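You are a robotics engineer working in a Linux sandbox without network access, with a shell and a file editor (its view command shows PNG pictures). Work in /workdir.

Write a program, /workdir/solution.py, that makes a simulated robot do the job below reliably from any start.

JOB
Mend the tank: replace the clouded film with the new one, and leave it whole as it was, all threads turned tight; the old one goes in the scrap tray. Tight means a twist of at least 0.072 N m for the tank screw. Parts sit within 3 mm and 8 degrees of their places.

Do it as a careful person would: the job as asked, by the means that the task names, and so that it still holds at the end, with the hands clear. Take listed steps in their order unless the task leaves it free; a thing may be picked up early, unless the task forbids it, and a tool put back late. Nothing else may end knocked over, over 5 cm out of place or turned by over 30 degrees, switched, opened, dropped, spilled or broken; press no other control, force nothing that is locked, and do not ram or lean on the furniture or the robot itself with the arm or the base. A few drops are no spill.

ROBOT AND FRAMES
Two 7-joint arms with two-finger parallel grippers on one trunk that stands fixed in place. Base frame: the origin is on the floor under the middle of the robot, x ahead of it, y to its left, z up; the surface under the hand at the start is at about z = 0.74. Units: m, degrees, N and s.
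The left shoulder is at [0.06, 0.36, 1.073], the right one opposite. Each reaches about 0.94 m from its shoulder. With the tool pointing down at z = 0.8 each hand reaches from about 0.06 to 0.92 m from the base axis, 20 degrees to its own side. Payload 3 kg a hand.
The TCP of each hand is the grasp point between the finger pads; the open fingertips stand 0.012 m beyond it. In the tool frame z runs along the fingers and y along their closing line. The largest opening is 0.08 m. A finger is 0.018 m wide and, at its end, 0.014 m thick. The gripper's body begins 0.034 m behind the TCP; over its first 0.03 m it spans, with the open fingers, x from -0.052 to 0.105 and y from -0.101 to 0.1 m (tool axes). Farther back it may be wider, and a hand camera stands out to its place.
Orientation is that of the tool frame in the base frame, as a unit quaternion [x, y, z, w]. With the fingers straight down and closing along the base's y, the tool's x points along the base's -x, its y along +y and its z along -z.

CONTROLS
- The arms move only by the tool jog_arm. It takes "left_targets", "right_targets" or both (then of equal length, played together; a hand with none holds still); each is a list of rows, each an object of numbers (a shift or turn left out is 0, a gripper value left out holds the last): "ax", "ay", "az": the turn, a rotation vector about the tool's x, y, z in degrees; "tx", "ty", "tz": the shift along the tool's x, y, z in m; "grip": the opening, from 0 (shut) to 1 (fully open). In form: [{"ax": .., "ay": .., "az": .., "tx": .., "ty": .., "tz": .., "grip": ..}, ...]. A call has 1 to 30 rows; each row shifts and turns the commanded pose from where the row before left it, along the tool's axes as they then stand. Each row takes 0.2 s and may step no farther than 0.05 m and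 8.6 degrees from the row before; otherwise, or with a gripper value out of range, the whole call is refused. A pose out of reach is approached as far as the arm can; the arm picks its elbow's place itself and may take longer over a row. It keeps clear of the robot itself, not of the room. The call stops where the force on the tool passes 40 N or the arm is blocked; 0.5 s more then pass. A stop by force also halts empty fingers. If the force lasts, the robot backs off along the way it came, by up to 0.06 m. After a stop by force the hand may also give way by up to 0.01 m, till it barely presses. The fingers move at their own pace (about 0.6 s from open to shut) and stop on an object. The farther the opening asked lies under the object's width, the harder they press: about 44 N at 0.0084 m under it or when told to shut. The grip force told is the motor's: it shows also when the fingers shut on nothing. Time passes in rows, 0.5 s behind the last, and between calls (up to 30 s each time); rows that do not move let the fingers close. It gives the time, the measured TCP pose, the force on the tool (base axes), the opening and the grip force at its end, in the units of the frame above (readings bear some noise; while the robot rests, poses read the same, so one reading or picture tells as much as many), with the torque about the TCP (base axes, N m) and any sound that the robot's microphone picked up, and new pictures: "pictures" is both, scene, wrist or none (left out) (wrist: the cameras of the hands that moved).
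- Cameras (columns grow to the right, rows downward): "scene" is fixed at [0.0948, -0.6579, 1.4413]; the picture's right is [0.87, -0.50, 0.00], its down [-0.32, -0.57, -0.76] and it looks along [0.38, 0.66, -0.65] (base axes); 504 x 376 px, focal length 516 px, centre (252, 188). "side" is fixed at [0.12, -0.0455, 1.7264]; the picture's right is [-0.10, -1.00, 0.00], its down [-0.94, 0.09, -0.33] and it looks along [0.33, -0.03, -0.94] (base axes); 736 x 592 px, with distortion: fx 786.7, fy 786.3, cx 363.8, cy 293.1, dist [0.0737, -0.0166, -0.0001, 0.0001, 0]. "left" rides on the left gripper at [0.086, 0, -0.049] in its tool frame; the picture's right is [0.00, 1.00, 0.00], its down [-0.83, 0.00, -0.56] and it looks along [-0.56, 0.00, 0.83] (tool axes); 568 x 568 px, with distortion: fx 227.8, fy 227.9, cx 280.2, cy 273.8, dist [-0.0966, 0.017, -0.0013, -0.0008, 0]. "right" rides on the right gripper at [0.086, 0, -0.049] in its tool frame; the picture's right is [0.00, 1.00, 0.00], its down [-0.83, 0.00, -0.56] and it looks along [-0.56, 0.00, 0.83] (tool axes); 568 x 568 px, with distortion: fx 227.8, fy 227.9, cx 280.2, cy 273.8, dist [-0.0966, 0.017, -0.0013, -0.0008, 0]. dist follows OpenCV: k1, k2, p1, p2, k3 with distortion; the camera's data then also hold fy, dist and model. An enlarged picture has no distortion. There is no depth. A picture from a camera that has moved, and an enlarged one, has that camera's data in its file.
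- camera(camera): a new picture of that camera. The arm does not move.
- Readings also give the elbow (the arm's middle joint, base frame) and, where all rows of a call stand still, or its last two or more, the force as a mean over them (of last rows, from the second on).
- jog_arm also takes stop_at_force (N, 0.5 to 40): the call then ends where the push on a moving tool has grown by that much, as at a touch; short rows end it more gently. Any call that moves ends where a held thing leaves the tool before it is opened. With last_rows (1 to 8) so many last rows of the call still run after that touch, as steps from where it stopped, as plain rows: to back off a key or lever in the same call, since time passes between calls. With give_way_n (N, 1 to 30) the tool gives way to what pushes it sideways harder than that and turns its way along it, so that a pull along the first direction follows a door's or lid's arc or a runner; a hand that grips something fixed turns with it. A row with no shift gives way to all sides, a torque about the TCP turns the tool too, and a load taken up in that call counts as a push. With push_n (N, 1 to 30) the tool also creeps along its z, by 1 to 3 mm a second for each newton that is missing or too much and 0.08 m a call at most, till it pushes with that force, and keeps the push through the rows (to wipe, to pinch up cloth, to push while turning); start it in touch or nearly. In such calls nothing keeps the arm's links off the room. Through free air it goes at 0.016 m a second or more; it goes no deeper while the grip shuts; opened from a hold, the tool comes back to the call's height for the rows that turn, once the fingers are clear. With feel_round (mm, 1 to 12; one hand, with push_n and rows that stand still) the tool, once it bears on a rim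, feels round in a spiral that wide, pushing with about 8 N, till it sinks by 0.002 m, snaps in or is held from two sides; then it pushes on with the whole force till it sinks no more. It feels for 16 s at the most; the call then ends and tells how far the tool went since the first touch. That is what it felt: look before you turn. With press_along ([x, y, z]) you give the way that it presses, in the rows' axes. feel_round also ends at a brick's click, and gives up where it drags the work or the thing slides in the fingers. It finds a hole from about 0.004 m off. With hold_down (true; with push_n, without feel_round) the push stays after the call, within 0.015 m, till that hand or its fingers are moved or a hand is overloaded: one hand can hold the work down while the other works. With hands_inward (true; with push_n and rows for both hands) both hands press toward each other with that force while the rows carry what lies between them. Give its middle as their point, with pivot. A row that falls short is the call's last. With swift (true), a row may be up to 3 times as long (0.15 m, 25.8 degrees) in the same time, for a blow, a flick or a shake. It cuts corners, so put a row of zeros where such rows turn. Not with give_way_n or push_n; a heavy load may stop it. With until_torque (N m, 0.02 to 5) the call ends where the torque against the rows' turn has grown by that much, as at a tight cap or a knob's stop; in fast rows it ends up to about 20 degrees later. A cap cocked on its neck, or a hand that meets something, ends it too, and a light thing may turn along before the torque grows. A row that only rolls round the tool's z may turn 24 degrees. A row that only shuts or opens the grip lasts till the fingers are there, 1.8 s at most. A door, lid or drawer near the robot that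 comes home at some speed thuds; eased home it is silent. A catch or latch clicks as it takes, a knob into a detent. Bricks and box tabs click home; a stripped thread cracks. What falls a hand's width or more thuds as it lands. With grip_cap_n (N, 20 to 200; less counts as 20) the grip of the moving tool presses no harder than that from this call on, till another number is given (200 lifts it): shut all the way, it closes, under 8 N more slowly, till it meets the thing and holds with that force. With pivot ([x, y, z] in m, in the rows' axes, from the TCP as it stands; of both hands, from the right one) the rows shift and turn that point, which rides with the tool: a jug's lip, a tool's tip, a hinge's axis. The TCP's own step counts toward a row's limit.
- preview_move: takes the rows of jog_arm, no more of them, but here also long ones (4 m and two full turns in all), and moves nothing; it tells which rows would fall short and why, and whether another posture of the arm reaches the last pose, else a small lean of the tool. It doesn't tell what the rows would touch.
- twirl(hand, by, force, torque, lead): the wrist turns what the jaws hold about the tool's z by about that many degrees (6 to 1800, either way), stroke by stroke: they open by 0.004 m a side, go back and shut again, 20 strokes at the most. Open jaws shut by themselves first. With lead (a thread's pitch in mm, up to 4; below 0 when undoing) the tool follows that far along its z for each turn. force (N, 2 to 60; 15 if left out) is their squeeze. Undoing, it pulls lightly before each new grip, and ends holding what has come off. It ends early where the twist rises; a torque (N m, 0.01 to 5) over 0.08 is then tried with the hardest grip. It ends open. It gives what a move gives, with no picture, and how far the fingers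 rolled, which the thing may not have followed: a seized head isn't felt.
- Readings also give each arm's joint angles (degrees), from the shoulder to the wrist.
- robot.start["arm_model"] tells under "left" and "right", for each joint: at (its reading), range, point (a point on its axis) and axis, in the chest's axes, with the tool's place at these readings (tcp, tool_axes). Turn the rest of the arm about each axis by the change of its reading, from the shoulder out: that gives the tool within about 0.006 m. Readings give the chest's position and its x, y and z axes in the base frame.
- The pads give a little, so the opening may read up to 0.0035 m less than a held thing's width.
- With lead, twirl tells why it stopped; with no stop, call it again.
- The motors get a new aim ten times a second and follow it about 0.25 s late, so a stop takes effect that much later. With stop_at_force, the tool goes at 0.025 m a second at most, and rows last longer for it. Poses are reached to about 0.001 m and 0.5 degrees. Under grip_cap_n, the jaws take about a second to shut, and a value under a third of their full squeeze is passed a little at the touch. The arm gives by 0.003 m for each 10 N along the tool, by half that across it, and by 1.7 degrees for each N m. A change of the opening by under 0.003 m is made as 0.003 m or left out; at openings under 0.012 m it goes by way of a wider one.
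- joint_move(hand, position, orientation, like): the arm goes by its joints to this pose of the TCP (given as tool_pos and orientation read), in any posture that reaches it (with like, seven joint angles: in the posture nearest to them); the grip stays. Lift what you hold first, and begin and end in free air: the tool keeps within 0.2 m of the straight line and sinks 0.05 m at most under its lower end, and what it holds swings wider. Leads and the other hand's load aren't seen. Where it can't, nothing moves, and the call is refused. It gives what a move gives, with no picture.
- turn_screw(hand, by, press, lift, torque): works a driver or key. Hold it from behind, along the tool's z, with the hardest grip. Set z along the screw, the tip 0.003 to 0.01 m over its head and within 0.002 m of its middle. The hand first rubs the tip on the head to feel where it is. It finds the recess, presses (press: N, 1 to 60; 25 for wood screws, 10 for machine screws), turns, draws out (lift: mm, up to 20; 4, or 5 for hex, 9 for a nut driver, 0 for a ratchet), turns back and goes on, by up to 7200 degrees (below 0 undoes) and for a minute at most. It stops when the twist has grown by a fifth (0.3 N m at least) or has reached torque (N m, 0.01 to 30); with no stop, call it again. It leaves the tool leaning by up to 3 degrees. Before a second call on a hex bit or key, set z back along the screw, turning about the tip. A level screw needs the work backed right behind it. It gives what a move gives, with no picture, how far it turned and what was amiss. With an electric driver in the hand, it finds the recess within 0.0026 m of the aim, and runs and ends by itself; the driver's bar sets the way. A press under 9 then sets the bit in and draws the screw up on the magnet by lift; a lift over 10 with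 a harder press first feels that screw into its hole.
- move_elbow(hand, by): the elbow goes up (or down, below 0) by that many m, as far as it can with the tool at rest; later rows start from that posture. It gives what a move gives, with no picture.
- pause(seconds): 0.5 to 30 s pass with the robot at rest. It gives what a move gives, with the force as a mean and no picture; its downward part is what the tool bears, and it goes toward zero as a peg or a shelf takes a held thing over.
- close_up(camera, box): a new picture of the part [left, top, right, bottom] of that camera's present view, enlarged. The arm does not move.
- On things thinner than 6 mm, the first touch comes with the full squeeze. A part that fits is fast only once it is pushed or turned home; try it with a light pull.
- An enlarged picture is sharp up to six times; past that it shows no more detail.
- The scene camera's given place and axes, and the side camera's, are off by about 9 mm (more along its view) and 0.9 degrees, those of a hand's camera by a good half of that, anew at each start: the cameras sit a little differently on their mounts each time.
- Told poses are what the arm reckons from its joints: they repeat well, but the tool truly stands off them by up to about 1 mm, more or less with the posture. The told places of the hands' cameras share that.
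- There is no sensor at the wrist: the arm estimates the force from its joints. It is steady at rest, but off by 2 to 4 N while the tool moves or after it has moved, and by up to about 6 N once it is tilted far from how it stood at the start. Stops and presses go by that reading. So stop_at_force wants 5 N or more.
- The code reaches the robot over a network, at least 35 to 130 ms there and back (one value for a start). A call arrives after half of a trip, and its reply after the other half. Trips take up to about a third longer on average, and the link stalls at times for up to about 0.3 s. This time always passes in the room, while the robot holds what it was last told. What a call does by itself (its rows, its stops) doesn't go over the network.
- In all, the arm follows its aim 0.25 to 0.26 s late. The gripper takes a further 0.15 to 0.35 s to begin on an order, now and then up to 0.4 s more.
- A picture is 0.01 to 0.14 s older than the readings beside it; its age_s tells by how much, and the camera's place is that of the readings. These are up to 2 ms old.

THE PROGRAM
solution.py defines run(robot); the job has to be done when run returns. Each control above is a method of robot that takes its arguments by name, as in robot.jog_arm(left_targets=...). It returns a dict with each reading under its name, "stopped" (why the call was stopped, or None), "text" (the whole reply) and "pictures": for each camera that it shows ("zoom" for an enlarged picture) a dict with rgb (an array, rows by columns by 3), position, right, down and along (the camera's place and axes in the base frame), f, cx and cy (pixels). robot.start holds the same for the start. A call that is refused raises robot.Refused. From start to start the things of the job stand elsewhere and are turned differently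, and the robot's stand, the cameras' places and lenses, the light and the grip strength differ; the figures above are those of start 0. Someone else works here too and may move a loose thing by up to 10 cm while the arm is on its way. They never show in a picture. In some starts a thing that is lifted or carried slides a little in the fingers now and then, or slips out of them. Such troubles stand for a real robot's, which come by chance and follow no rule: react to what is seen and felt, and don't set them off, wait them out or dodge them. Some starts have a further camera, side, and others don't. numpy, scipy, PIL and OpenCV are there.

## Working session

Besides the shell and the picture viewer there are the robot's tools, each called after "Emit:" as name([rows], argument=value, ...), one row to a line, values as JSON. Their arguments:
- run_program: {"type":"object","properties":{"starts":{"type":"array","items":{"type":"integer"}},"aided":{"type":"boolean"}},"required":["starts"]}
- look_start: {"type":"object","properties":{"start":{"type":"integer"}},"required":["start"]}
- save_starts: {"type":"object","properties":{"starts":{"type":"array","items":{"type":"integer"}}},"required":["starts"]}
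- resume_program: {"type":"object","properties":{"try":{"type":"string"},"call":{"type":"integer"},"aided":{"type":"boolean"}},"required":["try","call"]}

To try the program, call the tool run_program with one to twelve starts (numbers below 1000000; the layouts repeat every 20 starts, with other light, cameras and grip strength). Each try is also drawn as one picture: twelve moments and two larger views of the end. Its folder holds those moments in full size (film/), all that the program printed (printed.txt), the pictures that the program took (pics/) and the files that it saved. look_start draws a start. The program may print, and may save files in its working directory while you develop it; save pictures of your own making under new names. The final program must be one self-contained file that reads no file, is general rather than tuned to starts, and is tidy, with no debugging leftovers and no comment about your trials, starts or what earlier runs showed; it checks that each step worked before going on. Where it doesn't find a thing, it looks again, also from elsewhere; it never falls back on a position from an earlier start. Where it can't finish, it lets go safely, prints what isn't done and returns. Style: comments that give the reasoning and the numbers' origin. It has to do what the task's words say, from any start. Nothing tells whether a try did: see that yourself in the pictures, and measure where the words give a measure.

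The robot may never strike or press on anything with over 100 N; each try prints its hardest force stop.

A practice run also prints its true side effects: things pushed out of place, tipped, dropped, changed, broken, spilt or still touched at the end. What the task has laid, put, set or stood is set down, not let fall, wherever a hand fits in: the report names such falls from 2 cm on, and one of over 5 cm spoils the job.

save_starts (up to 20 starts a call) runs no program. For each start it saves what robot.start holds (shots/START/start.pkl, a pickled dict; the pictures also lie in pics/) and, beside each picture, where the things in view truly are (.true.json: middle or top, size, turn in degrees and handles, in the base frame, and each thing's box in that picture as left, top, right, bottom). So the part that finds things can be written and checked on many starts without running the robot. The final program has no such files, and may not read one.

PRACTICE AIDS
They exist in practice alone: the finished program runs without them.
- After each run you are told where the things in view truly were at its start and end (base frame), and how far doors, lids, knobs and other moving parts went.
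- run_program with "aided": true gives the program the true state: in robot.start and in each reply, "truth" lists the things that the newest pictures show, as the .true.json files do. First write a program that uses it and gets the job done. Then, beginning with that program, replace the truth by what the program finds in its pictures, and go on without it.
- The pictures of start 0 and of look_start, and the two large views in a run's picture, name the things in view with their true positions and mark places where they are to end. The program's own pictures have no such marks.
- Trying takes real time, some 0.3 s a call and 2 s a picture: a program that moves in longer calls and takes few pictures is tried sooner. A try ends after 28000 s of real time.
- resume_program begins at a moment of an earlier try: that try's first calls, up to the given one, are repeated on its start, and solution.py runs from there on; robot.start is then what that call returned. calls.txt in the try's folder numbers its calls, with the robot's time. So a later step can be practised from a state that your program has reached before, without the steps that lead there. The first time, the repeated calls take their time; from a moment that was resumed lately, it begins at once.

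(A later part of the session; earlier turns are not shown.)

Emit:
run_program(starts=[142,147,150,151,145,158,159,155], aided=true)

```text
start 142: the program ran to its end; ended at 1280 s after 630 calls; force stops 0; side effects: none; picture: runs/054_start142/film.png
truly, at the start (base frame, m): film middle [0.421, 0.352, 0.766], turned 176.0 degrees; blue clamp ring middle [0.53, 0.125, 0.782], turned -90.0 degrees; tank screw middle [0.483, 0.175, 0.78], turned -90.0 degrees; tank screw middle [0.483, 0.075, 0.78], turned -90.0 degrees; tank screw middle [0.577, 0.175, 0.78], turned -90.0 degrees; tank screw middle [0.577, 0.075, 0.78], turned -90.0 degrees; clouded film middle [0.53, 0.125, 0.783], turned -90.0 degrees; scrap tray top [0.5, -0.105, 0.753], turned 90.0 degrees; stubby screwdriver middle [0.335, -0.042, 0.797], turned 95.0 degrees; scrap tray middle [0.5, -0.105, 0.76], turned -90.0 degrees; resin tank parts board middle [0.46, 0.125, 0.759], turned -90.0 degrees; resin tank body middle [0.53, 0.125, 0.769], turned -90.0 degrees; folded teal t-shirt middle [0.477, 0.641, 0.769], turned -89.0 degrees; folded teal t-shirt middle [0.494, 0.646, 0.749], turned -91.0 degrees; resin tank leaflet middle [0.747, 0.05, 0.873], turned -91.0 degrees; teal work t-shirt middle [0.799, 0.515, 0.781], its own corners (two of the hem, then the upper outer ends) [[0.843, 0.651, 0.742], [0.817, 0.515, 0.741], [0.722, 0.601, 0.743], [0.878, 0.585, 0.741]], the middle of its top edge [0.79, 0.376, 0.749], 13% lying open
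truly, at the end (base frame, m): film middle [0.532, 0.113, 0.783], turned -90.0 degrees; blue clamp ring middle [0.532, 0.113, 0.782], turned -90.0 degrees; tank screw middle [0.485, 0.164, 0.78], turned -97.0 degrees; tank screw middle [0.485, 0.064, 0.78], turned -37.0 degrees; tank screw middle [0.579, 0.163, 0.78], turned -112.0 degrees; tank screw middle [0.579, 0.063, 0.78], turned -128.0 degrees; clouded film middle [0.499, -0.115, 0.761], turned 0.0 degrees; scrap tray top [0.501, -0.115, 0.753], turned 90.0 degrees; folded teal t-shirt middle [0.477, 0.641, 0.769], turned -89.0 degrees; stubby screwdriver middle [0.336, -0.051, 0.797], turned 94.0 degrees; folded teal t-shirt middle [0.494, 0.646, 0.749], turned -91.0 degrees; scrap tray middle [0.501, -0.115, 0.76], turned -90.0 degrees
The tank is mended.

start 147: the program ran to its end; ended at 1357 s after 893 calls; force stops 0; side effects: none; picture: runs/054_start147/film.png
truly, at the start (base frame, m): film middle [0.457, 0.324, 0.764], turned -179.0 degrees; blue clamp ring middle [0.53, 0.125, 0.782], turned -90.0 degrees; tank screw middle [0.483, 0.175, 0.78], turned -90.0 degrees; tank screw middle [0.483, 0.075, 0.78], turned -90.0 degrees; tank screw middle [0.577, 0.175, 0.78], turned -90.0 degrees; tank screw middle [0.577, 0.075, 0.78], turned -90.0 degrees; clouded film middle [0.53, 0.125, 0.783], turned -90.0 degrees; scrap tray top [0.5, -0.105, 0.753], turned 90.0 degrees; scrap tray middle [0.5, -0.105, 0.76], turned -90.0 degrees; stubby screwdriver middle [0.335, -0.042, 0.797], turned 95.0 degrees; resin tank body middle [0.53, 0.125, 0.769], turned -90.0 degrees; resin tank parts board middle [0.46, 0.125, 0.759], turned -90.0 degrees; resin tank leaflet middle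 [0.755, 0.143, 0.873], turned -92.0 degrees; folded teal t-shirt middle [0.477, 0.641, 0.769], turned -89.0 degrees; folded teal t-shirt middle [0.494, 0.646, 0.749], turned -91.0 degrees; teal work t-shirt middle [0.799, 0.515, 0.781], its own corners (two of the hem, then the upper outer ends) [[0.843, 0.651, 0.742], [0.817, 0.515, 0.741], [0.722, 0.601, 0.743], [0.878, 0.585, 0.741]], the middle of its top edge [0.79, 0.376, 0.749], 13% lying open
truly, at the end (base frame, m): film middle [0.531, 0.126, 0.783], turned 90.0 degrees; blue clamp ring middle [0.531, 0.125, 0.782], turned -90.0 degrees; tank screw middle [0.319, 0.426, 0.752], turned 10.0 degrees; tank screw middle [0.485, 0.076, 0.784], turned -112.0 degrees; tank screw middle [0.578, 0.176, 0.784], turned -66.0 degrees; tank screw middle [0.484, 0.176, 0.784], turned -99.0 degrees; clouded film middle [0.499, -0.105, 0.761], turned 0.0 degrees; scrap tray top [0.501, -0.105, 0.753], turned 90.0 degrees; folded teal t-shirt middle [0.477, 0.641, 0.769], turned -89.0 degrees; stubby screwdriver middle [0.336, -0.042, 0.797], turned 95.0 degrees; folded teal t-shirt middle [0.494, 0.646, 0.749], turned -91.0 degrees; scrap tray middle [0.501, -0.105, 0.76], turned -90.0 degrees
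the screw strip is not seen from close by; trying again
the fingers missed a screw; trying again
a screw is nowhere in sight; trying again
Stopped: a screw is nowhere in sight. Not done: put the screws back, drive the screws in, tighten the screws.

start 150: the program ran to its end; ended at 1406 s after 726 calls; force stops 1, the hardest at 40 N; side effects: none; picture: runs/054_start150/film.png
truly, at the start (base frame, m): film middle [0.513, 0.386, 0.766], turned -170.0 degrees; blue clamp ring middle [0.53, 0.125, 0.782], turned -90.0 degrees; tank screw middle [0.483, 0.175, 0.78], turned -90.0 degrees; tank screw middle [0.483, 0.075, 0.78], turned -90.0 degrees; tank screw middle [0.577, 0.175, 0.78], turned -90.0 degrees; tank screw middle [0.577, 0.075, 0.78], turned -90.0 degrees; clouded film middle [0.53, 0.125, 0.783], turned -90.0 degrees; scrap tray top [0.5, -0.105, 0.753], turned 90.0 degrees; resin tank leaflet middle [0.754, 0.112, 0.873], turned -89.0 degrees; scrap tray middle [0.5, -0.105, 0.76], turned -90.0 degrees; resin tank body middle [0.53, 0.125, 0.769], turned -90.0 degrees; resin tank parts board middle [0.46, 0.125, 0.759], turned -90.0 degrees; stubby screwdriver middle [0.335, -0.042, 0.797], turned 95.0 degrees; teal work t-shirt middle [0.799, 0.515, 0.781], its own corners (two of the hem, then the upper outer ends) [[0.843, 0.651, 0.742], [0.817, 0.515, 0.741], [0.722, 0.601, 0.743], [0.878, 0.585, 0.741]], the middle of its top edge [0.79, 0.376, 0.749], 13% lying open; folded teal t-shirt middle [0.477, 0.641, 0.769], turned -89.0 degrees; folded teal t-shirt middle [0.494, 0.646, 0.749], turned -91.0 degrees
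truly, at the end (base frame, m): film middle [0.528, 0.131, 0.783], turned 90.0 degrees; blue clamp ring middle [0.528, 0.131, 0.782], turned -90.0 degrees; tank screw middle [0.48, 0.18, 0.78], turned 111.0 degrees; tank screw middle [0.481, 0.08, 0.78], turned -29.0 degrees; tank screw middle [0.574, 0.181, 0.78], turned -76.0 degrees; tank screw middle [0.575, 0.081, 0.78], turned -3.0 degrees; clouded film middle [0.497, -0.1, 0.761], turned 0.0 degrees; scrap tray top [0.5, -0.098, 0.753], turned 90.0 degrees; folded teal t-shirt middle [0.477, 0.641, 0.769], turned -89.0 degrees; folded teal t-shirt middle [0.494, 0.646, 0.749], turned -91.0 degrees; stubby screwdriver middle [0.334, -0.038, 0.797], turned 95.0 degrees; scrap tray middle [0.5, -0.098, 0.76], turned -90.0 degrees
a screw did not stay in its hole; trying again
a screw was held back; trying again
a screw is no longer held by its head; trying again
The tank is mended.

start 151: the program ran to its end; ended at 1284 s after 636 calls; force stops 0; side effects: none; picture: runs/054_start151/film.png
truly, at the start (base frame, m): film middle [0.442, 0.306, 0.765], turned 56.0 degrees; blue clamp ring middle [0.53, 0.075, 0.782], turned -90.0 degrees; tank screw middle [0.483, 0.125, 0.78], turned -90.0 degrees; tank screw middle [0.483, 0.025, 0.78], turned -90.0 degrees; tank screw middle [0.577, 0.125, 0.78], turned -90.0 degrees; tank screw middle [0.577, 0.025, 0.78], turned -90.0 degrees; clouded film middle [0.53, 0.075, 0.783], turned -90.0 degrees; scrap tray top [0.5, -0.155, 0.753], turned 90.0 degrees; scrap tray middle [0.5, -0.155, 0.76], turned -90.0 degrees; stubby screwdriver middle [0.335, -0.092, 0.797], turned 95.0 degrees; resin tank body middle [0.53, 0.075, 0.769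], turned -90.0 degrees; folded teal t-shirt middle [0.476, 0.591, 0.769], turned -89.0 degrees; teal work t-shirt middle [0.799, 0.466, 0.781], its own corners (two of the hem, then the upper outer ends) [[0.843, 0.601, 0.742], [0.817, 0.465, 0.741], [0.722, 0.551, 0.743], [0.877, 0.535, 0.741]], the middle of its top edge [0.79, 0.326, 0.749], 13% lying open; resin tank parts board middle [0.46, 0.075, 0.759], turned -90.0 degrees; folded teal t-shirt middle [0.493, 0.596, 0.749], turned -91.0 degrees; resin tank leaflet middle [0.756, 0.095, 0.873], turned -95.0 degrees
truly, at the end (base frame, m): film middle [0.527, 0.082, 0.783], turned -90.0 degrees; blue clamp ring middle [0.528, 0.082, 0.782], turned -90.0 degrees; tank screw middle [0.48, 0.132, 0.78], turned -155.0 degrees; tank screw middle [0.481, 0.032, 0.78], turned 7.0 degrees; tank screw middle [0.574, 0.132, 0.78], turned -146.0 degrees; tank screw middle [0.575, 0.032, 0.78], turned -154.0 degrees; clouded film middle [0.497, -0.15, 0.761], turned 0.0 degrees; scrap tray top [0.5, -0.149, 0.753], turned 90.0 degrees; folded teal t-shirt middle [0.476, 0.591, 0.769], turned -89.0 degrees; folded teal t-shirt middle [0.493, 0.596, 0.749], turned -91.0 degrees; stubby screwdriver middle [0.334, -0.087, 0.797], turned 95.0 degrees; scrap tray middle [0.5, -0.149, 0.76], turned -90.0 degrees
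The tank is mended.

start 145: the program ran to its end; ended at 1273 s after 610 calls; force stops 0; side effects: none; picture: runs/054_start145/film.png
truly, at the start (base frame, m): film middle [0.513, 0.254, 0.766], turned -148.0 degrees; blue clamp ring middle [0.53, 0.025, 0.782], turned -90.0 degrees; tank screw middle [0.483, 0.075, 0.78], turned -90.0 degrees; tank screw middle [0.483, -0.025, 0.78], turned -90.0 degrees; tank screw middle [0.577, 0.075, 0.78], turned -90.0 degrees; tank screw middle [0.577, -0.025, 0.78], turned -90.0 degrees; clouded film middle [0.53, 0.025, 0.783], turned -90.0 degrees; scrap tray top [0.5, -0.205, 0.753], turned 90.0 degrees; scrap tray middle [0.5, -0.205, 0.76], turned -90.0 degrees; stubby screwdriver middle [0.335, -0.142, 0.797], turned 95.0 degrees; resin tank body middle [0.53, 0.025, 0.769], turned -90.0 degrees; resin tank parts board middle [0.46, 0.025, 0.759], turned -90.0 degrees; resin tank leaflet middle [0.75, -0.013, 0.873], turned -89.0 degrees; teal work t-shirt middle [0.799, 0.416, 0.781], its own corners (two of the hem, then the upper outer ends) [[0.843, 0.551, 0.742], [0.817, 0.415, 0.741], [0.722, 0.501, 0.743], [0.877, 0.485, 0.741]], the middle of its top edge [0.79, 0.276, 0.749], 13% lying open; folded teal t-shirt middle [0.476, 0.541, 0.769], turned -89.0 degrees; folded teal t-shirt middle [0.493, 0.546, 0.749], turned -91.0 degrees
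truly, at the end (base frame, m): film middle [0.53, 0.032, 0.783], turned 90.0 degrees; blue clamp ring middle [0.53, 0.031, 0.782], turned -90.0 degrees; tank screw middle [0.483, 0.081, 0.78], turned -106.0 degrees; tank screw middle [0.483, -0.019, 0.78], turned -97.0 degrees; tank screw middle [0.577, 0.081, 0.78], turned 86.0 degrees; tank screw middle [0.577, -0.019, 0.78], turned -89.0 degrees; clouded film middle [0.499, -0.201, 0.761], turned 0.0 degrees; scrap tray top [0.501, -0.2, 0.753], turned 90.0 degrees; folded teal t-shirt middle [0.476, 0.541, 0.769], turned -89.0 degrees; folded teal t-shirt middle [0.493, 0.546, 0.749], turned -91.0 degrees; stubby screwdriver middle [0.335, -0.137, 0.797], turned 95.0 degrees; scrap tray middle [0.501, -0.2, 0.76], turned -90.0 degrees
The tank is mended.

start 158: the program ran to its end; ended at 1209 s after 608 calls; force stops 0; side effects: none; picture: runs/054_start158/film.png
truly, at the start (base frame, m): film middle [0.549, 0.224, 0.764], turned 107.0 degrees; blue clamp ring middle [0.53, 0.025, 0.782], turned -90.0 degrees; tank screw middle [0.483, 0.075, 0.78], turned -90.0 degrees; tank screw middle [0.483, -0.025, 0.78], turned -90.0 degrees; tank screw middle [0.577, 0.075, 0.78], turned -90.0 degrees; tank screw middle [0.577, -0.025, 0.78], turned -90.0 degrees; clouded film middle [0.53, 0.025, 0.783], turned -90.0 degrees; scrap tray top [0.5, -0.205, 0.753], turned 90.0 degrees; resin tank leaflet middle [0.759, 0.041, 0.873], turned -92.0 degrees; resin tank body middle [0.53, 0.025, 0.769], turned -90.0 degrees; scrap tray middle [0.5, -0.205, 0.76], turned -90.0 degrees; stubby screwdriver middle [0.335, -0.142, 0.797], turned 95.0 degrees; teal work t-shirt middle [0.799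, 0.416, 0.781], its own corners (two of the hem, then the upper outer ends) [[0.843, 0.551, 0.742], [0.817, 0.415, 0.741], [0.722, 0.501, 0.743], [0.877, 0.485, 0.741]], the middle of its top edge [0.79, 0.276, 0.749], 13% lying open; resin tank parts board middle [0.46, 0.025, 0.759], turned -90.0 degrees; folded teal t-shirt middle [0.476, 0.541, 0.769], turned -89.0 degrees; folded teal t-shirt middle [0.493, 0.546, 0.749], turned -91.0 degrees
truly, at the end (base frame, m): film middle [0.528, 0.017, 0.783], turned 90.0 degrees; blue clamp ring middle [0.528, 0.017, 0.782], turned -90.0 degrees; tank screw middle [0.481, 0.068, 0.78], turned 144.0 degrees; tank screw middle [0.481, -0.032, 0.78], turned -25.0 degrees; tank screw middle [0.575, 0.068, 0.78], turned -52.0 degrees; tank screw middle [0.575, -0.032, 0.78], turned -31.0 degrees; clouded film middle [0.498, -0.21, 0.761], turned 0.0 degrees; scrap tray top [0.5, -0.208, 0.753], turned 90.0 degrees; folded teal t-shirt middle [0.476, 0.541, 0.769], turned -89.0 degrees; stubby screwdriver middle [0.332, -0.149, 0.797], turned 77.0 degrees; folded teal t-shirt middle [0.493, 0.546, 0.749], turned -91.0 degrees; scrap tray middle [0.5, -0.208, 0.76], turned -90.0 degrees
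The tank is mended.

start 159: the program ran to its end; ended at 1291 s after 620 calls; force stops 0; side effects: none; picture: runs/054_start159/film.png
truly, at the start (base frame, m): film middle [0.45, 0.202, 0.765], turned 173.0 degrees; blue clamp ring middle [0.53, 0.025, 0.782], turned -90.0 degrees; tank screw middle [0.483, 0.075, 0.78], turned -90.0 degrees; tank screw middle [0.483, -0.025, 0.78], turned -90.0 degrees; tank screw middle [0.577, 0.075, 0.78], turned -90.0 degrees; tank screw middle [0.577, -0.025, 0.78], turned -90.0 degrees; clouded film middle [0.53, 0.025, 0.783], turned -90.0 degrees; scrap tray top [0.5, -0.205, 0.753], turned 90.0 degrees; scrap tray middle [0.5, -0.205, 0.76], turned -90.0 degrees; resin tank leaflet middle [0.758, -0.014, 0.873], turned -90.0 degrees; resin tank body middle [0.53, 0.025, 0.769], turned -90.0 degrees; folded teal t-shirt middle [0.476, 0.541, 0.769], turned -89.0 degrees; resin tank parts board middle [0.46, 0.025, 0.759], turned -90.0 degrees; stubby screwdriver middle [0.335, -0.142, 0.797], turned 95.0 degrees; folded teal t-shirt middle [0.493, 0.546, 0.749], turned -91.0 degrees; teal work t-shirt middle [0.799, 0.416, 0.781], its own corners (two of the hem, then the upper outer ends) [[0.843, 0.551, 0.742], [0.817, 0.415, 0.741], [0.722, 0.501, 0.743], [0.877, 0.485, 0.741]], the middle of its top edge [0.79, 0.276, 0.749], 13% lying open
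truly, at the end (base frame, m): film middle [0.527, 0.025, 0.783], turned 90.0 degrees; blue clamp ring middle [0.527, 0.025, 0.782], turned -90.0 degrees; tank screw middle [0.48, 0.074, 0.78], turned -80.0 degrees; tank screw middle [0.48, -0.026, 0.78], turned -97.0 degrees; tank screw middle [0.574, 0.074, 0.78], turned -2.0 degrees; tank screw middle [0.574, -0.026, 0.78], turned -15.0 degrees; clouded film middle [0.496, -0.205, 0.761], turned 0.0 degrees; scrap tray top [0.498, -0.205, 0.753], turned 90.0 degrees; folded teal t-shirt middle [0.476, 0.541, 0.769], turned -89.0 degrees; stubby screwdriver middle [0.333, -0.142, 0.797], turned 95.0 degrees; folded teal t-shirt middle [0.493, 0.546, 0.749], turned -91.0 degrees; scrap tray middle [0.498, -0.205, 0.76], turned -90.0 degrees
The tank is mended.

start 155: the program ran to its end; ended at 1242 s after 609 calls; force stops 1, the hardest at 40 N; side effects: none; picture: runs/054_start155/film.png
truly, at the start (base frame, m): film middle [0.52, 0.17, 0.761], turned -92.0 degrees; blue clamp ring middle [0.53, -0.025, 0.782], turned -90.0 degrees; tank screw middle [0.483, 0.025, 0.78], turned -90.0 degrees; tank screw middle [0.483, -0.075, 0.78], turned -90.0 degrees; tank screw middle [0.577, 0.025, 0.78], turned -90.0 degrees; tank screw middle [0.577, -0.075, 0.78], turned -90.0 degrees; clouded film middle [0.53, -0.025, 0.783], turned -90.0 degrees; scrap tray top [0.5, -0.255, 0.753], turned 90.0 degrees; scrap tray middle [0.5, -0.255, 0.76], turned -90.0 degrees; stubby screwdriver middle [0.335, -0.192, 0.797], turned 95.0 degrees; resin tank leaflet middle [0.748, -0.001, 0.873], turned -88.0 degrees; resin tank body middle [0.53, -0.025, 0.769], turned -90.0 degrees; resin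 tank parts board middle [0.46, -0.025, 0.759], turned -90.0 degrees; teal work t-shirt middle [0.799, 0.365, 0.781], its own corners (two of the hem, then the upper outer ends) [[0.843, 0.501, 0.742], [0.817, 0.365, 0.741], [0.722, 0.451, 0.743], [0.878, 0.435, 0.741]], the middle of its top edge [0.79, 0.226, 0.749], 13% lying open; folded teal t-shirt middle [0.477, 0.491, 0.769], turned -89.0 degrees; folded teal t-shirt middle [0.494, 0.496, 0.749], turned -91.0 degrees
truly, at the end (base frame, m): film middle [0.531, -0.026, 0.783], turned -90.0 degrees; blue clamp ring middle [0.531, -0.026, 0.782], turned -90.0 degrees; tank screw middle [0.484, 0.024, 0.78], turned -61.0 degrees; tank screw middle [0.484, -0.076, 0.78], turned 15.0 degrees; tank screw middle [0.578, 0.024, 0.78], turned -142.0 degrees; tank screw middle [0.578, -0.076, 0.78], turned -28.0 degrees; clouded film middle [0.499, -0.257, 0.761], turned 0.0 degrees; scrap tray top [0.501, -0.256, 0.753], turned 90.0 degrees; folded teal t-shirt middle [0.477, 0.491, 0.769], turned -89.0 degrees; stubby screwdriver middle [0.336, -0.192, 0.797], turned 95.0 degrees; folded teal t-shirt middle [0.494, 0.496, 0.749], turned -91.0 degrees; scrap tray middle [0.501, -0.256, 0.76], turned -90.0 degrees
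The tank is mended.
```

```bash
cd /workdir; cat L; grep -a -n -E "STEP|PRINT|POSTURE|DRIVER" runs/054_start147/log.txt | cut -c1-160; echo; grep -a -E "STEP|PRINT|POSTURE|DRIVER" runs/054_start158/log.txt | cut -c1-160;  echo; grep -a -E "STEP|PRINT|POSTURE|DRIVER" runs/054_start142/log.txt | cut -c1-160; for d in runs/054_*; do echo $d $(grep -a -c SHORT $d/log.txt) $(grep -a -c POSTURE $d/log.txt); done
```

```text
#!/bin/bash
# L run from to [width]: log lines of calls from..to
awk -v a=$2 -v b=$3 '{n=substr($1,2)+0; if(n>=a && n<=b) print}' runs/$1/log.txt | sed -E "s/ +/ /g; s/\[ /[/g; s/ \]/]/g; s/'//g" | cut -c1-${4:-260}
1:[0 0] STEP find the tank
4:[4 6] DRIVER ([0.335, -0.042, 0.797], 95.0, 83)
35:[43 68] STEP undo the screws
113:[117 363] STEP take the clamp ring off
152:[158 406] STEP put the clouded film in the tray
183:[191 452] STEP fit the new film
193:[204 475] POSTURE [-63.9 -59.4  49.5 144.6  41.3  84.7 -37.9] None
242:[242 525] STEP take the screws out of the ring
247:[250 542] POSTURE [-64.  -59.2  49.7 144.3  41.1  84.7 -37.5] None
312:[328 632] PRINT the screw strip is not seen from close by; trying again
371:[392 700] STEP put the clamp ring back
399:[416 732] STEP put the screws back
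410:[430 746] PRINT the fingers missed a screw; trying again
756:[833 1288] PRINT a screw is nowhere in sight; trying again
812:[890 1351] PRINT Stopped: a screw is nowhere in sight. Not done: put the screws back, drive the screws in, tighten the screws.

[0 0] STEP find the tank
[4 6] DRIVER ([0.335, -0.142, 0.797], 95.0, 83)
[42 64] STEP undo the screws
[118 361] STEP take the clamp ring off
[159 403] STEP put the clouded film in the tray
[192 448] STEP fit the new film
[222 487] STEP take the screws out of the ring
[230 499] POSTURE [-64.  -59.1  49.7 144.4  41.   84.6 -37.3] None
[338 613] STEP put the clamp ring back
[362 645] STEP put the screws back
[471 764] DRIVER ([0.332, -0.143, 0.797], 79.0, 83)
[471 764] STEP drive the screws in
[473 776] POSTURE [ -0.2 -35.    0.2 147.7   0.2  67.4  -0.3] None
[510 884] DRIVER ([0.332, -0.145, 0.797], 80.0, 82)
[539 987] STEP tighten the screws
[542 989] DRIVER ([0.332, -0.146, 0.797], 79.0, 82)
[559 1047] DRIVER ([0.332, -0.147, 0.797], 78.0, 82)
[576 1104] DRIVER ([0.332, -0.147, 0.797], 77.0, 82)
[606 1203] PRINT The tank is mended.

[0 0] STEP find the tank
[4 5] DRIVER ([0.335, -0.042, 0.797], 95.0, 83)
[42 65] STEP undo the screws
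[117 362] STEP take the clamp ring off
[158 406] STEP put the clouded film in the tray
[191 451] STEP fit the new film
[224 490] STEP take the screws out of the ring
[233 503] POSTURE [-63.8 -59.3  49.5 144.6  41.3  84.6 -37.6] None
[263 541] POSTURE [-65.5 -60.6  50.4 144.1  42.   86.  -38.5] None
[320 605] POSTURE [-64.1 -59.3  49.7 144.3  41.2  84.9 -37.8] None
[347 634] STEP put the clamp ring back
[371 665] STEP put the screws back
[479 783] STEP drive the screws in
[482 791] POSTURE [  0.  -35.1   0.1 147.8  -0.1  67.3  -0.1] None
[546 1000] STEP tighten the screws
[610 1216] DRIVER ([0.336, -0.051, 0.797], 94.0, 83)
[627 1274] PRINT The tank is mended.
runs/054_start142 0 4
runs/054_start145 0 2
runs/054_start147 0 2
runs/054_start150 0 3
runs/054_start151 0 4
runs/054_start155 0 2
runs/054_start158 0 2
runs/054_start159 0 2
```

```bash
cd /workdir && ./L 054_start147 318 345 230 | sed -E 's/J7.*//'; echo ....; ./L 054_start147 416 440 230 | sed -E 's/J7.*//'
```

```text
[320 621] fit screw_strip share 0.83 pose [345.02 342.4 770.21] head 89.86 tilt 0.01 moved [1.98 -0.24 11.21 0.01 0. -0.14] paint v 150 pic 99 blue -0.65
[321 624] l 13 at [345.3 325.3 812.2] yaw -80 err [0.31 -0.1 -0.01 0.34 -0.13 -0.02] F [0.9 -0.3 0.5] M [-0.02 0.15 0.17] open 14.8/0 
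[323 625] fit screw_strip share 0.60 pose [346.42 340.01 770.26] head 89.84 tilt 0.04 moved [-2.39 -1.4 0.05 -0.02 0.03 -0.02] paint v 135 pic 124 blue -0.56
[324 629] l 16 at [399.6 342.6 969.3] yaw -0 err [0.06 0.2 -0.7 0. 0.11 -0.11] F [2.1 -1.2 1.9] M [-0.02 0.11 0.01] open 14.8/0 
[328 632] fit screw_strip share 0.82 pose [345.05 342.59 770.87] head 89.89 tilt 0.01 moved [5.29 1.92 11.87 0.01 -0. -3.11] paint v 143 pic 106 blue -0.64
[328 632] PRINT the screw strip is not seen from close by; trying again
[329 632] l 1 at [399.5 342.6 969.4] yaw -0 err [-0.06 0.14 -0.39 -0. -0.03 -0.19] F [2. -1.3 1.9] M [-0.01 0.11 0.01] open 14.8/0 
[330 633] l 1 at [399.5 342.4 1009.8] yaw -0 err [-0.06 -0.06 0.01 -0. -0.15 -0.19] F [1.4 -1.9 0.4] M [0.14 0.05 0.] open 14.8/0 
[331 636] l 12 at [346.5 327.3 812.7] yaw -80 err [-0.17 -0.22 -0.14 0.07 0.09 -0.18] F [1.8 -2.5 0.9] M [0.14 0.11 0.1] open 14.8/0 
[333 637] fit screw_strip share 0.63 pose [346.64 341.13 770.68] head 89.83 tilt 0.22 moved [-3.25 0.02 -0.11 0.03 0.01 -0.06] paint v 135 pic 124 blue -0.64
[334 641] l 16 at [399.7 344.5 969.6] yaw 0 err [0.06 0.13 -0.4 -0.11 -0.11 0.34] F [2.2 -1.8 -0.1] M [-0.08 0.22 0.09] open 14.8/0 
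[338 643] fit screw_strip share 0.95 pose [347. 339.41 758.88] head 89.93 tilt 0.02 moved [0.02 0.26 -0.12 0.02 0.02 -3.07] paint v 163 pic 100 blue -0.72
[339 646] l 13 at [346.4 322.2 800.4] yaw -80 err [-0.59 -0.22 -0.49 -0.03 0.32 0.14] F [0.9 -1.5 1.1] M [0.03 0.06 0.12] open 14.8/0 
[341 648] fit screw_strip share 0.83 pose [346.59 339.22 759.16] head 89.89 tilt 0.24 moved [-0.18 0.41 0.27 -0.04 0.22 -0.04] paint v 121 pic 86 blue -0.58
[343 649] HOLE score -0.05 off [-0.48 1.25 5.64] axis [-0.08 -0.05 -1.]
[344 651] l 7 at [433.9 155.5 799.4] yaw -80 err [-0.2 -0.19 -0.2 -0.09 0.07 -0.1] F [1.8 -2.4 -0.1] M [0.03 0.2 0.04] open 14.8/0 
....
[416 732] fit clamp_ring share 0.97 pose [530.91 125.41 786.58] head 90.14 tilt 0.16 moved [-0.1 -0.21 0.3 -0.08 0.14 0.32] paint v 67 pic 68 blue 0.47
[416 732] SITS [-0.1 -0.21 0.3 -0.08 0.14 0.32]
[416 732] STEP put the screws back
[417 734] l 4 at [484.2 175.4 828.7] yaw -80 err [0.47 0. 0.31 -0.25 0.06 0.23] F [2.5 -2.1 0.5] M [0.2 0.04 -0.05] open 29.6/0 
[419 735] fit clamp_ring share 0.96 pose [530.87 125.3 786.56] head 90.12 tilt 0.20 moved [-0.11 0.04 -0.03 0.04 0.05 -0.02] paint v 82 pic 89 blue 0.51
[421 736] HOLE score -0.02 off [4.08 2.03 4.69] axis [-0.07 -0.09 -0.99]
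[422 739] l 9 at [346.6 390.7 801.3] yaw -80 err [-0.11 0.26 0.28 -0.07 -0.09 0.14] F [2.5 -0.5 0.5] M [0.02 0.07 0.06] open 29.6/0 
[424 740] fit screw_strip share 0.87 pose [346.62 339.21 759.38] head 89.90 tilt 0.22 moved [-0.08 -0.03 0.17 -0.04 -0. 0.08] paint v 94 pic 98 blue -0.54
[426 741] HOLE score 0.23 off [1.55 -0.76 9.45] axis [0.13 -0.1 -0.99]
[427 742] l 1 at [346.8 390.5 801.3] yaw -80 err [0.12 -0.02 0.2 -0.05 -0.06 0.1] F [2.5 -0.4 0.4] M [0.03 0.08 0.07] open 14.5/0 
[428 743] l 1 at [349.2 387.9 786.7] yaw -80 err [0.6 0.7 0.21 -0.09 0.07 0.14] F [1.5 -1.4 0.8] M [0.07 0.17 0.1] open 14.5/0 
[429 745] l 7 {stop_at_force: 8} at [349. 388. 775.6] yaw -80 err [0.4 0.8 1.11 -0.16 -0.01 -0.34] F [0.6 -0.9 0.4] M [0.02 0.04 0.12] open 14.5/0 
[430 746] l 1 at [349. 388.1 775.6] yaw -80 err [0.4 0.9 1.11 -0.16 -0.01 -0.34] F [0.6 -0.8 0.5] M [0.02 0.03 0.1] open 0.0/20 
[430 746] PRINT the fingers missed a screw; trying again
[431 747] l 1 at [349. 388.1 775.6] yaw -80 err [0.4 0.9 1.11 -0.16 -0.01 -0.34] F [0.5 -0.8 0.4] M [0.02 0.03 0.12] open 15.1/0 
[432 748] l 1 at [349. 388.1 815.3] yaw -80 err [0.4 0.9 0.81 -0.07 -0.09 -0.34] F [1.3 -2. 0.6] M [0.06 0. -0.03] open 15.1/0 
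[433 750] l 9 at [483.9 174.3 828.1] yaw -80 err [0.17 -1.04 -0.25 0.07 0.09 -0.18] F [2.4 -0.4 1.7] M [-0.09 0.32 0.07] open 15.1/0 
[435 752] truth [(tanksc,[0.319,0.426,0.752],10.0,81)]
[435 752] fit clamp_ring share 0.95 pose [530.79 125.62 786.62] head 90.15 tilt 0.18 moved [0.33 0.08 0.07 -0.02 -0.02 0.03] paint v 78 pic 86 blue 0.49
[437 753] HOLE score -0.02 off [0.76 1.43 4.6] axis [-0.04 0.22 -0.98]
[438 755] l 9 at [346.1 390.7 801.5] yaw -80 err [-0.55 0.34 0.31 0. 0. -0.18] F [3.3 -2.2 0.1] M [0.21 0.27 0.02] open 15.1/0 
[440 756] fit screw_strip share 0.92 pose [346.62 339.42 759.34] head 89.90 tilt 0.18 moved [0.22 0.01 -0.04 0.02 -0.04 -0.] paint v 92 pic 92 blue -0.32
```

```bash
cd /workdir && ./L 054_start147 242 317 200 | sed -E 's/J7.*//; s/err \[[^]]*\]//; s/M \[[^]]*\]//; s/paint.*//' | grep -v "^\[[0-9]* [0-9]*\] l 1 " | cut -c1-170; ls runs/054_start147 | sed -n '/fit_2[4-9]\|fit_3[0-4]\|fit_42/p' | tr '\n' ' '
```

```text
[242 525] fit new_film share 0.95 pose [531.63 125.78 779.59] head 89.94 tilt 0.20 moved [-0.1 0.74 1.17 0.07 0.19 -0.12] 
[242 525] SITS [-0.1 0.74 1.17 0.07 0.19 -0.12]
[242 525] STEP take the screws out of the ring
[244 532] l 28 at [398.9 326.4 970.8] yaw 0  F [2.6 -1.5 -0.4]  open 79.5/0 
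[248 535] fit screw_strip share 0.84 pose [345.89 341.66 770.94] head 89.96 tilt 0.00 moved [5.52 0.8 11.94 -0. -0. -0.04] 
[249 537] l 6 at [420.4 361.3 1100.2] yaw 0  F [1.7 -1.7 1.9]  open 79.5/0 
[250 542] POSTURE [-64. -59.2 49.7 144.3 41.1 84.7 -37.5] None
[251 545] l 12 at [345.6 392.7 813.4] yaw -80  F [2.2 -1.8 1.4]  open 79.5/0 
[253 546] fit screw_strip share 0.68 pose [346.7 347.6 770.98] head 89.95 tilt 0.09 moved [5.94 -0.81 0.04 -0.02 0.09 -0.01] 
[255 547] HOLE score -0.05 off [-1.37 1.47 5.01] axis [0.11 -0.15 -0.98]
[256 550] l 8 at [338.6 154.7 799.5] yaw -80  F [2.5 -1.3 0.8]  open 79.5/0 
[258 551] fit clamp_ring share 0.95 pose [387.03 104.89 757.9] head 90.17 tilt 0.23 moved [-0.5 -0.27 0.99 0.01 0.33 0.03] 
[260 552] HOLE score 0.36 off [-0.15 0.84 10.82] axis [-0.01 0.03 -1.]
[263 556] l 6 {stop_at_force: 8} at [339.7 153.7 774.9] yaw -80  F [1.4 -0.8 0.7]  open 14.5/0 
[265 559] l 4 at [339.7 154.2 790.2] yaw -80  F [1.7 -1.3 1.]  open 7.8/26 
[266 563] l 12 at [346.8 399.6 801.1] yaw -80  F [0.3 -3.2 1.1]  open 7.8/26 
[268 564] truth [(tanksc,[0.346,0.4,0.785],-63.0,1)]
[268 564] SCREW score 0.53 head [346.88 400.13 793.23] axis [0.02 -0. -1.] held [0.87 -0.01 8.27 -0.91 -0.26 -0.]
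[269 566] l 5 {stop_at_force: 20} at [346.2 397.8 792.9] yaw -80  F [1.7 -1.7 1.2]  open 7.8/26 
[269 566] TAP (0, 0, 0) aim 3.0 got 3.57
[271 567] truth [(tanksc,[0.345,0.399,0.777],-63.0,0)]
[271 567] SCREW score 0.53 head [346.63 397.99 784.82] axis [-0. 0. -1.] held [0.67 -0.02 8.41 -1.29 0.17 0.]
[272 569] l 3 {stop_at_force: 20} at [346.3 397.4 790.3] yaw -80  F [1.8 -1.4 1.5]  open 7.8/26 
[272 569] TAP (0, 0, 0) aim 6.0 got 6.17
[273 570] l 4 {stop_at_force: 20} at [346.2 397.3 784.8] yaw -80  F [2.1 -1.2 -0.3]  open 7.8/25 
[273 570] TAP (0, 0, 0) aim 11.5 got 11.67
[277 573] truth [(tanksc,[0.345,0.398,0.769],-63.0,0)]
[277 573] HOLE score 0.34 off [-0.5 0.69 7.2] axis [0.01 0.02 -1.]
[278 574] l 3 at [346.6 364.6 812.9] yaw -80  F [1.5 -0.6 0.4]  open 14.8/0 
[280 576] fit screw_strip share 0.70 pose [346.67 344.37 770.78] head 89.90 tilt 0.20 moved [-3.22 0.03 -0.21 0.06 0.11 -0.06] 
[282 577] HOLE score -0.07 off [4.2 0.29 8.21] axis [-0.21 -0.08 -0.97]
[283 580] l 11 at [433.7 55. 801.] yaw -80  F [2. -0.5 0.4]  open 14.8/0 
[285 581] fit clamp_ring share 0.99 pose [387.32 105.42 757.66] head 90.09 tilt 0.32 moved [0.53 -0.29 -0.24 -0.08 0.05 -0.08] 
[287 582] HOLE score 0.34 off [-0.42 0.59 10.59] axis [-0. 0.02 -1.]
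[290 586] l 7 {stop_at_force: 8} at [434.1 55.2 775.7] yaw -80  F [0.8 -1.2 0.8]  open 14.8/0 
[292 588] l 4 at [434.4 55.6 791.2] yaw -80  F [0.9 -0.4 -0.2]  open 7.8/25 
[293 592] l 15 at [346.8 362.4 802.4] yaw -80  F [0.1 -1.2 1.]  open 7.8/26 
[295 593] truth [(tanksc,[0.346,0.362,0.785],-110.0,1)]
[295 593] SCREW score 0.52 head [347.74 361.67 793.32] axis [-0.02 -0.01 -1.] held [-0.35 -0.03 9.29 1.37 -0.15 0.]
[296 595] l 4 {stop_at_force: 20} at [346.6 361.6 794.3] yaw -80  F [1.3 -2.2 0.9]  open 7.8/26 
[296 595] TAP (0, 0, 0) aim 3.0 got 3.01
[298 596] truth [(tanksc,[0.346,0.362,0.777],-110.0,0)]
[298 596] SCREW score 0.52 head [347.35 360.82 785.08] axis [-0. 0. -1.] held [-0.35 -0.01 9.23 1.3 0.12 -0.]
[299 598] l 3 {stop_at_force: 20} at [346.3 361.5 791.3] yaw -80  F [1.1 -0.9 1.6]  open 7.8/26 
[299 598] TAP (0, 0, 0) aim 6.0 got 6.01
[300 599] l 4 {stop_at_force: 20} at [346.4 361.7 785.4] yaw -80  F [1.3 -1.1 1.7]  open 7.8/26 
[300 599] TAP (0, 0, 0) aim 11.5 got 11.91
[304 602] truth [(tanksc,[0.345,0.398,0.768],-63.0,0),(tanksc,[0.346,0.362,0.768],-110.0,0)]
[304 602] HOLE score 0.31 off [0.14 0.36 6.79] axis [0.01 -0.01 -1.]
[305 604] l 3 at [346.6 327.2 812.5] yaw -80  F [1.2 -0.8 0.9]  open 14.8/0 
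[307 605] fit screw_strip share 0.61 pose [346.69 344.76 770.69] head 89.86 tilt 0.22 moved [0.38 -0.01 -0.09 0.03 0.02 -0.04] 
[308 609] l 16 at [400.4 343.6 969.] yaw 0  F [0.8 -1.5 -2.4]  open 14.8/0 
[312 611] fit screw_strip share 0.83 pose [345.24 342.71 770.62] head 89.87 tilt 0.01 moved [4.28 -0.14 11.62 0.01 0.01 -0.13] 
[313 614] l 13 at [345.5 325.1 812.5] yaw -80  F [1.5 -0.7 1.5]  open 14.8/0 
[315 615] fit screw_strip share 0.61 pose [346.31 340.01 770.61] head 89.76 tilt 0.08 moved [-2.69 -1.07 -0.01 0.01 0.07 -0.11] 
[316 619] l 15 at [400.4 342.7 970.] yaw 0  F [1.8 -1.2 -0.5]  open 14.8/0 
fit_242_new_film.jpg fit_248_screw_strip.jpg fit_253_screw_strip.jpg fit_255_screw.jpg fit_258_clamp_ring.jpg fit_260_screw.jpg fit_268_screw.jpg fit_271_screw.jpg fit_277_screw.jpg fit_280_screw_strip.jpg fit_282_screw.jpg fit_285_clamp_ring.jpg fit_287_screw.jpg fit_295_screw.jpg fit_298_screw.jpg fit_304_screw.jpg fit_307_screw_strip.jpg fit_312_screw_strip.jpg fit_315_screw_strip.jpg fit_320_screw_strip.jpg fit_323_screw_strip.jpg fit_328_screw_strip.jpg fit_333_screw_strip.jpg fit_338_screw_strip.jpg fit_341_screw_strip.jpg fit_343_screw.jpg fit_346_clamp_ring.jpg fit_348_screw.jpg fit_421_screw.jpg fit_424_screw_strip.jpg fit_426_screw.jpg 
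```

```bash
cd /workdir && python mont.py v/a.png 2 640 runs/054_start147/fit_248_screw_strip.jpg runs/054_start147/fit_338_screw_strip.jpg runs/054_start147/fit_253_screw_strip.jpg runs/054_start147/fit_426_screw.jpg; cat dev/p2_fit.py | sed -n 1,290p
```

```text
# ---------------------------------------------------------------------------
# Pictures, and fitting a part's edges to them
# ---------------------------------------------------------------------------
class View:
    """A picture from a hand camera; `mount` corrects the camera's told pose."""

    def __init__(self, picture, mount=None, opening=0.08):
        self.rgb = np.asarray(picture['rgb'], np.float32)
        axes = np.column_stack([picture[k] for k in ('right', 'down', 'along')])
        self.told = pose(picture['position'], Rotation.from_matrix(axes).as_matrix())
        self.tool = self.told @ inv(CAMERA)
        self.mount = np.eye(4) if mount is None else mount
        self.opening = opening
        self.focal = np.array([picture['f'], picture.get('fy', picture['f'])], float)
        self.centre = np.array([picture['cx'], picture['cy']], float)
        self.dist = picture.get('dist')

    @property
    def eye(self):
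        return self.told @ self.mount

    def project(self, points):
        q = carry(inv(self.eye), points)
        x, y = (q[..., i] / np.maximum(q[..., 2], 1e-3) for i in (0, 1))
        if self.dist is not None:
            k1, k2, p1, p2, k3 = self.dist
            r2 = np.minimum(x * x + y * y, 4.0)
            g = 1 + r2 * (k1 + r2 * (k2 + r2 * k3))
            x, y = (x * g + 2 * p1 * x * y + p2 * (r2 + 2 * x * x),
                    y * g + p1 * (r2 + 2 * y * y) + 2 * p2 * x * y)
        return np.stack([x, y], -1) * self.focal + self.centre

    def shows(self, points, margin=3):
        """Which points lie in the picture and are not hidden by the hand itself."""
        u = self.project(points)
        size = np.array(self.rgb.shape[1::-1])
        seen = ((u > margin) & (u < size - 1 - margin)).all(-1)
        eye = carry(inv(self.tool), self.eye[:3, 3])
        ray = carry(inv(self.tool), points) - eye
        seen &= ray[..., 2] > -0.35 * ray[..., 0]          # the gripper's body hides flatter rays
        ray = np.where(np.abs(ray) < 1e-9, 1e-9, ray)
        for side in (-1, 1):                               # each finger as two boxes: pad and shank
            for z0, z1, y0, y1 in ((-0.012, TIP + MM, -MM, 0.016), (-0.04, -0.008, 0.002, 0.03)):
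                a = (np.array([-0.011, side * (self.opening / 2 + y0), z0]) - eye) / ray
                b = (np.array([0.011, side * (self.opening / 2 + y1), z1]) - eye) / ray
                enter, leave = np.minimum(a, b).max(-1), np.maximum(a, b).min(-1)
                seen &= (enter > leave) | (enter > 1)
        return seen

    def colours(self, pixels):
        u = np.asarray(pixels, np.float32)
        return cv2.remap(self.rgb, u[..., 0], u[..., 1], cv2.INTER_LINEAR, borderMode=cv2.BORDER_REPLICATE)


def blueness(rgb):
    """Logarithms of channel ratios hardly change between light and shade."""
    r, g, b = np.moveaxis(np.log(rgb + 8), -1, 0)
    return np.minimum(b - r, 2.5 * (b - g))


def greenness(rgb):
    r, g, b = np.moveaxis(np.log(rgb + 8), -1, 0)
    return np.minimum(g - r, g - b)


def redness(rgb):
    r, g, b = np.moveaxis(np.log(rgb + 8), -1, 0)
    return r - g - np.maximum(g - b, 0)


def orangeness(rgb):
    r, g, b = np.moveaxis(np.log(rgb + 8), -1, 0)
    return np.minimum(r - g, 2 * (g - b))


def darkness(rgb):
    return -np.log(rgb.max(-1) + 8)


class Edges:
    """Points along a part's edges, each with its direction and the normals of its two faces.

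    With a `hue`, only the outline counts, and only where that hue lies on its inner side."""

    def __init__(self, hue=None):
        self.hue = hue
        self.rows = []

    def line(self, a, b, face1, face2, weight=1.0, keep=None):
        a, b = np.array(a, float), np.array(b, float)
        length = np.linalg.norm(b - a)
        count = max(2, int(length / (2.5 * MM)))
        for s in np.linspace(1.5 * MM, length - 1.5 * MM, count) / length:
            p = a + s * (b - a)
            if keep is None or keep(p):
                self.rows.append([*p, *(b - a) / length, *face1, *face2, weight])

    def rectangle(self, half, z, up=1, inward=False, keep=None):
        c = corners(*half, z)
        for i, out in enumerate(([0, 1, 0], [-1, 0, 0], [0, -1, 0], [1, 0, 0])):
            self.line(c[i], c[(i + 1) % 4], (0, 0, up), np.array(out) * (-1 if inward else 1), keep=keep)

    def circle(self, xy, radius, z, inward=False, weight=1.0):
        for a in np.linspace(0, 2 * np.pi, 12, endpoint=False):
            out = np.array([np.cos(a), np.sin(a), 0])
            self.rows.append([*(np.array([*xy, z]) + radius * out), -out[1], out[0], 0,
                              0, 0, 1, *(-out if inward else out), weight])


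def ring_outline():
    """The blue ring against its background: safe from far off, but a millimetre rough."""
    model = Edges(blueness)
    for z, up in ((0, 1), (1 * MM - RING_H, -1)):          # the shaded foot of its sides shows no blue
        model.rectangle((HALF_L, HALF_W), z, up)
        model.rectangle(WINDOW, z, up, inward=True)
    return model


def frame_edges():
    """The top face of the ring or the body.  Its edges are crisp even in the hand's shadow."""
    model = Edges()
    bevel = 0.15 * MM
    model.rectangle((HALF_L - bevel, HALF_W - bevel), 0)
    model.rectangle(np.add(WINDOW, bevel), 0, inward=True)
    return model


def tray_outline():
    model = Edges(redness)

    def straight(p):
        return (np.abs(p[:2]) < np.subtract(TRAY_HALF, 15 * MM)).any()
    for z, up in ((0, 1), (-TRAY_H, -1)):
        model.rectangle(TRAY_HALF, z, up, keep=straight)
    return model


def strip_edges():
    model = Edges()
    model.rectangle(STRIP_HALF, 0)
    for xy in SOCKET_XY:                                   # screws may hide these
        model.circle(xy, SOCKET_R, 0, inward=True, weight=0.5)
    return model


def film_edges():
    model = Edges()

    def beside_tab(p):
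        return abs(p[1]) > TAB_HALF_W + 4 * MM
    # Against the dark body, the frame's foot stands out more than its top edge and would pass for it.
    for z, up in ((0, 1), (-FILM_H, -1)):
        model.rectangle((HALF_L, HALF_W), z, up, keep=beside_tab)
    model.rectangle(WINDOW, 0, inward=True)
    for xy in SCREW_XY + PIN_XY:                           # few points, but no other edge looks like them
        model.circle(xy, HOLE_R, 0, inward=True, weight=2.0)
    for end in (-1, 1):                                    # the top of each tab
        for out in (-1, 1):
            x = end * TAB_X + out * TAB_T / 2
            model.line((x, -TAB_HALF_W, TAB_TOP), (x, TAB_HALF_W, TAB_TOP), (0, 0, 1), (out, 0, 0))
            model.line((end * (HALF_L + 2 * MM), out * TAB_HALF_W, 0), (end * (TAB_X - 2 * MM), out * TAB_HALF_W, 0),
                       (0, 0, 1), (0, out, 0))
    return model


def edge_profiles(view, model, M, reach):
    """Edge strength across each visible model point, out to `reach` (m) on both sides.

    Returns the strengths, their spacing in pixels, how each point's offset changes with
    a nudge of the pose, the points' weights and their pixels per metre."""
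    rows = np.array(model.rows)
    local, along, face1, face2, weight = rows[:, :3], rows[:, 3:6], rows[:, 6:9], rows[:, 9:12], rows[:, 12]
    sight = carry(inv(M), view.eye[:3, 3]) - local
    front1, front2 = (sight * face1).sum(1) > 0, (sight * face2).sum(1) > 0
    use = (front1 != front2) if model.hue else (front1 | front2)
    use &= view.shows(carry(M, local))
    if use.sum() < 25:
        return None
    local, along, outward, weight = local[use], along[use], (face1 + face2)[use], weight[use]
    u = view.project(carry(M, local))
    step = 1e-5

    def slope(shift):
        return (view.project(carry(M, local + step * shift)) - u) / step
    tangent = slope(along)
    scale = np.linalg.norm(tangent, axis=1)
    tangent /= scale[:, None]
    normal = tangent[:, ::-1] * [1, -1]
    normal *= np.sign((slope(outward) * normal).sum(1) + 1e-12)[:, None]
    moves = list(np.eye(3)) + [np.cross(axis, local) for axis in np.eye(3)]
    jacobian = np.column_stack([(slope(m) * normal).sum(1) for m in moves])
    spacing = np.maximum(0.5, reach * scale / 40)
    offsets = np.arange(-48, 49)[None, :, None] * spacing[:, None, None]
    line = u[:, None] + offsets * normal[:, None]
    rgb = np.mean([view.colours(line + (k * 0.4 * MM * scale[:, None] * tangent)[:, None]) for k in range(-2, 3)], 0)
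    # The square root evens out the contrast in light and shade; colour counts double,
    # since a grey frame can be as bright as the wood under it.
    root = np.sqrt(rgb + 4)
    grey = root.mean(-1, keepdims=True)
    strength = np.linalg.norm(gaussian_filter1d(grey + 2 * (root - grey), 1.8, axis=1, order=1), axis=-1)
    if model.hue:
        hue = gaussian_filter1d(model.hue(rgb), 1.5, axis=1)
        strength *= np.clip((np.roll(hue, 5, 1) - np.roll(hue, -5, 1)) / 0.25, 0, 1)
    strength = strength[:, 8:-8]
    strength /= strength.max(1, keepdims=True) * 0.5 + strength + 0.06
    return strength, spacing, jacobian, weight, scale


def peaks_of(strength, spacing):
    """The four strongest edges of each profile: offsets in pixels, and strengths."""
    left, mid, right = strength[:, :-2], strength[:, 1:-1], strength[:, 2:]
    height = np.where((mid > left) & (mid >= right) & (mid > 0.2), mid, 0)
    best = np.argsort(-height, 1)[:, :4]
    left, mid, right, height = (np.take_along_axis(a, best, 1) for a in (left, mid, right, height))
    place = best + 1 - strength.shape[1] // 2 + np.clip(0.5 * (right - left) / (2 * mid - left - right + 1e-9), -1, 1)
    return place * spacing[:, None], height


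def fit_edges(view, model, M, reach, prior):
    """The pose near M that best lays the model's edges on edges in the picture.

    `prior` says how far off M may be, along and about its axes (m, rad).
    Returns the pose and the share of the visible points that lie on an edge."""
    random = np.random.default_rng(0)
    share = 0.0
    for search in (reach, max(reach / 3, 1.5 * MM), 1.2 * MM):
        profiles = edge_profiles(view, model, M, search)
        if profiles is None:
            return M, 0.0
        strength, spacing, jacobian, weight, scale = profiles
        place, height = peaks_of(strength, spacing)
        J = jacobian * prior
        width = np.maximum(np.maximum(0.8, spacing * 1.2), 0.2 * MM * scale)

        def match(steps, widen):
            miss = (place[None] - (steps @ J.T)[:, :, None]) / (widen * width[None, :, None])
            return height[None] * np.exp(-0.5 * miss ** 2)

        def merit(steps, widen):
            return match(steps, widen).max(2) @ weight - 0.5 * (steps ** 2).sum(1)

        def polish(step):
            for widen in (2.5, 2, 1.5, 1.5, 1, 1, 1):
                m = match(step[None], widen)[0]
                target = np.take_along_axis(place, m.argmax(1)[:, None], 1)[:, 0]
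                w = m.max(1) * weight / width ** 2
                step = np.linalg.solve(J.T @ (J * w[:, None]) + np.eye(6), J.T @ (w * target))
            return step
        # Shadows and the faces' lower edges run beside the true ones, so poses are first
        # drawn from random picks of edge points, and only the best few are polished.
        steps = np.zeros((1, 6))
        if search > 1.2 * MM:
            pick = random.integers(len(J), size=(1500, 7))
            which = (height[pick] ** 2 * random.random((1500, 7, 4)) ** 2).argmax(2)
            A = J[pick] * (height[pick, which] > 0)[..., None] / width[pick][..., None]
            b = place[pick, which] / width[pick]
            At = A.transpose(0, 2, 1)
            drawn = np.linalg.solve(At @ A + np.eye(6), At @ b[..., None])[..., 0]
            steps = np.vstack([steps, drawn[np.argsort(-merit(drawn, 2))[:12]]])
        steps = np.array([polish(s) for s in steps])
        step = steps[merit(steps, 1).argmax()]
        share = float(np.average(match(step[None], 1)[0].max(1) > 0.2, weights=weight))
        M = M @ nudge(step * prior)
    return M, share


def solve_mount(views, ring_poses):
    """The camera's true mount and the ring's pose, from fits made in several hand poses.

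    Each fit gives the ring as seen from the camera; the right mount makes them all agree."""
    seen = [inv(v.eye) @ M for v, M in zip(views, ring_poses)]

    def misses(x):
        mount, ring = nudge(x[:6]), ring_poses[0] @ nudge(x[6:])
        apart = [carry(v.told @ mount @ s, corners()) - carry(ring, corners()) for v, s in zip(views, seen)]
        # The mount is off by about 6 mm and 0.5 degrees, told poses by some 0.3 mm, and the
        # ring lies about as high as the table makes it.
        return np.r_[np.ravel(apart) / (0.3 * MM), x[:3] / (6 * MM), x[3:6] / np.radians(0.7),
                     (ring[2, 3] - BODY_TOP - FILM_H - RING_H) / (4 * MM)]
    result = least_squares(misses, np.zeros(12), x_scale=0.01, loss='soft_l1', f_scale=2.0)
    spread = np.sqrt(np.mean(result.fun[:-7] ** 2)) * 0.3 * MM
    return nudge(result.x[:6]), ring_poses[0] @ nudge(result.x[6:]), spread
```

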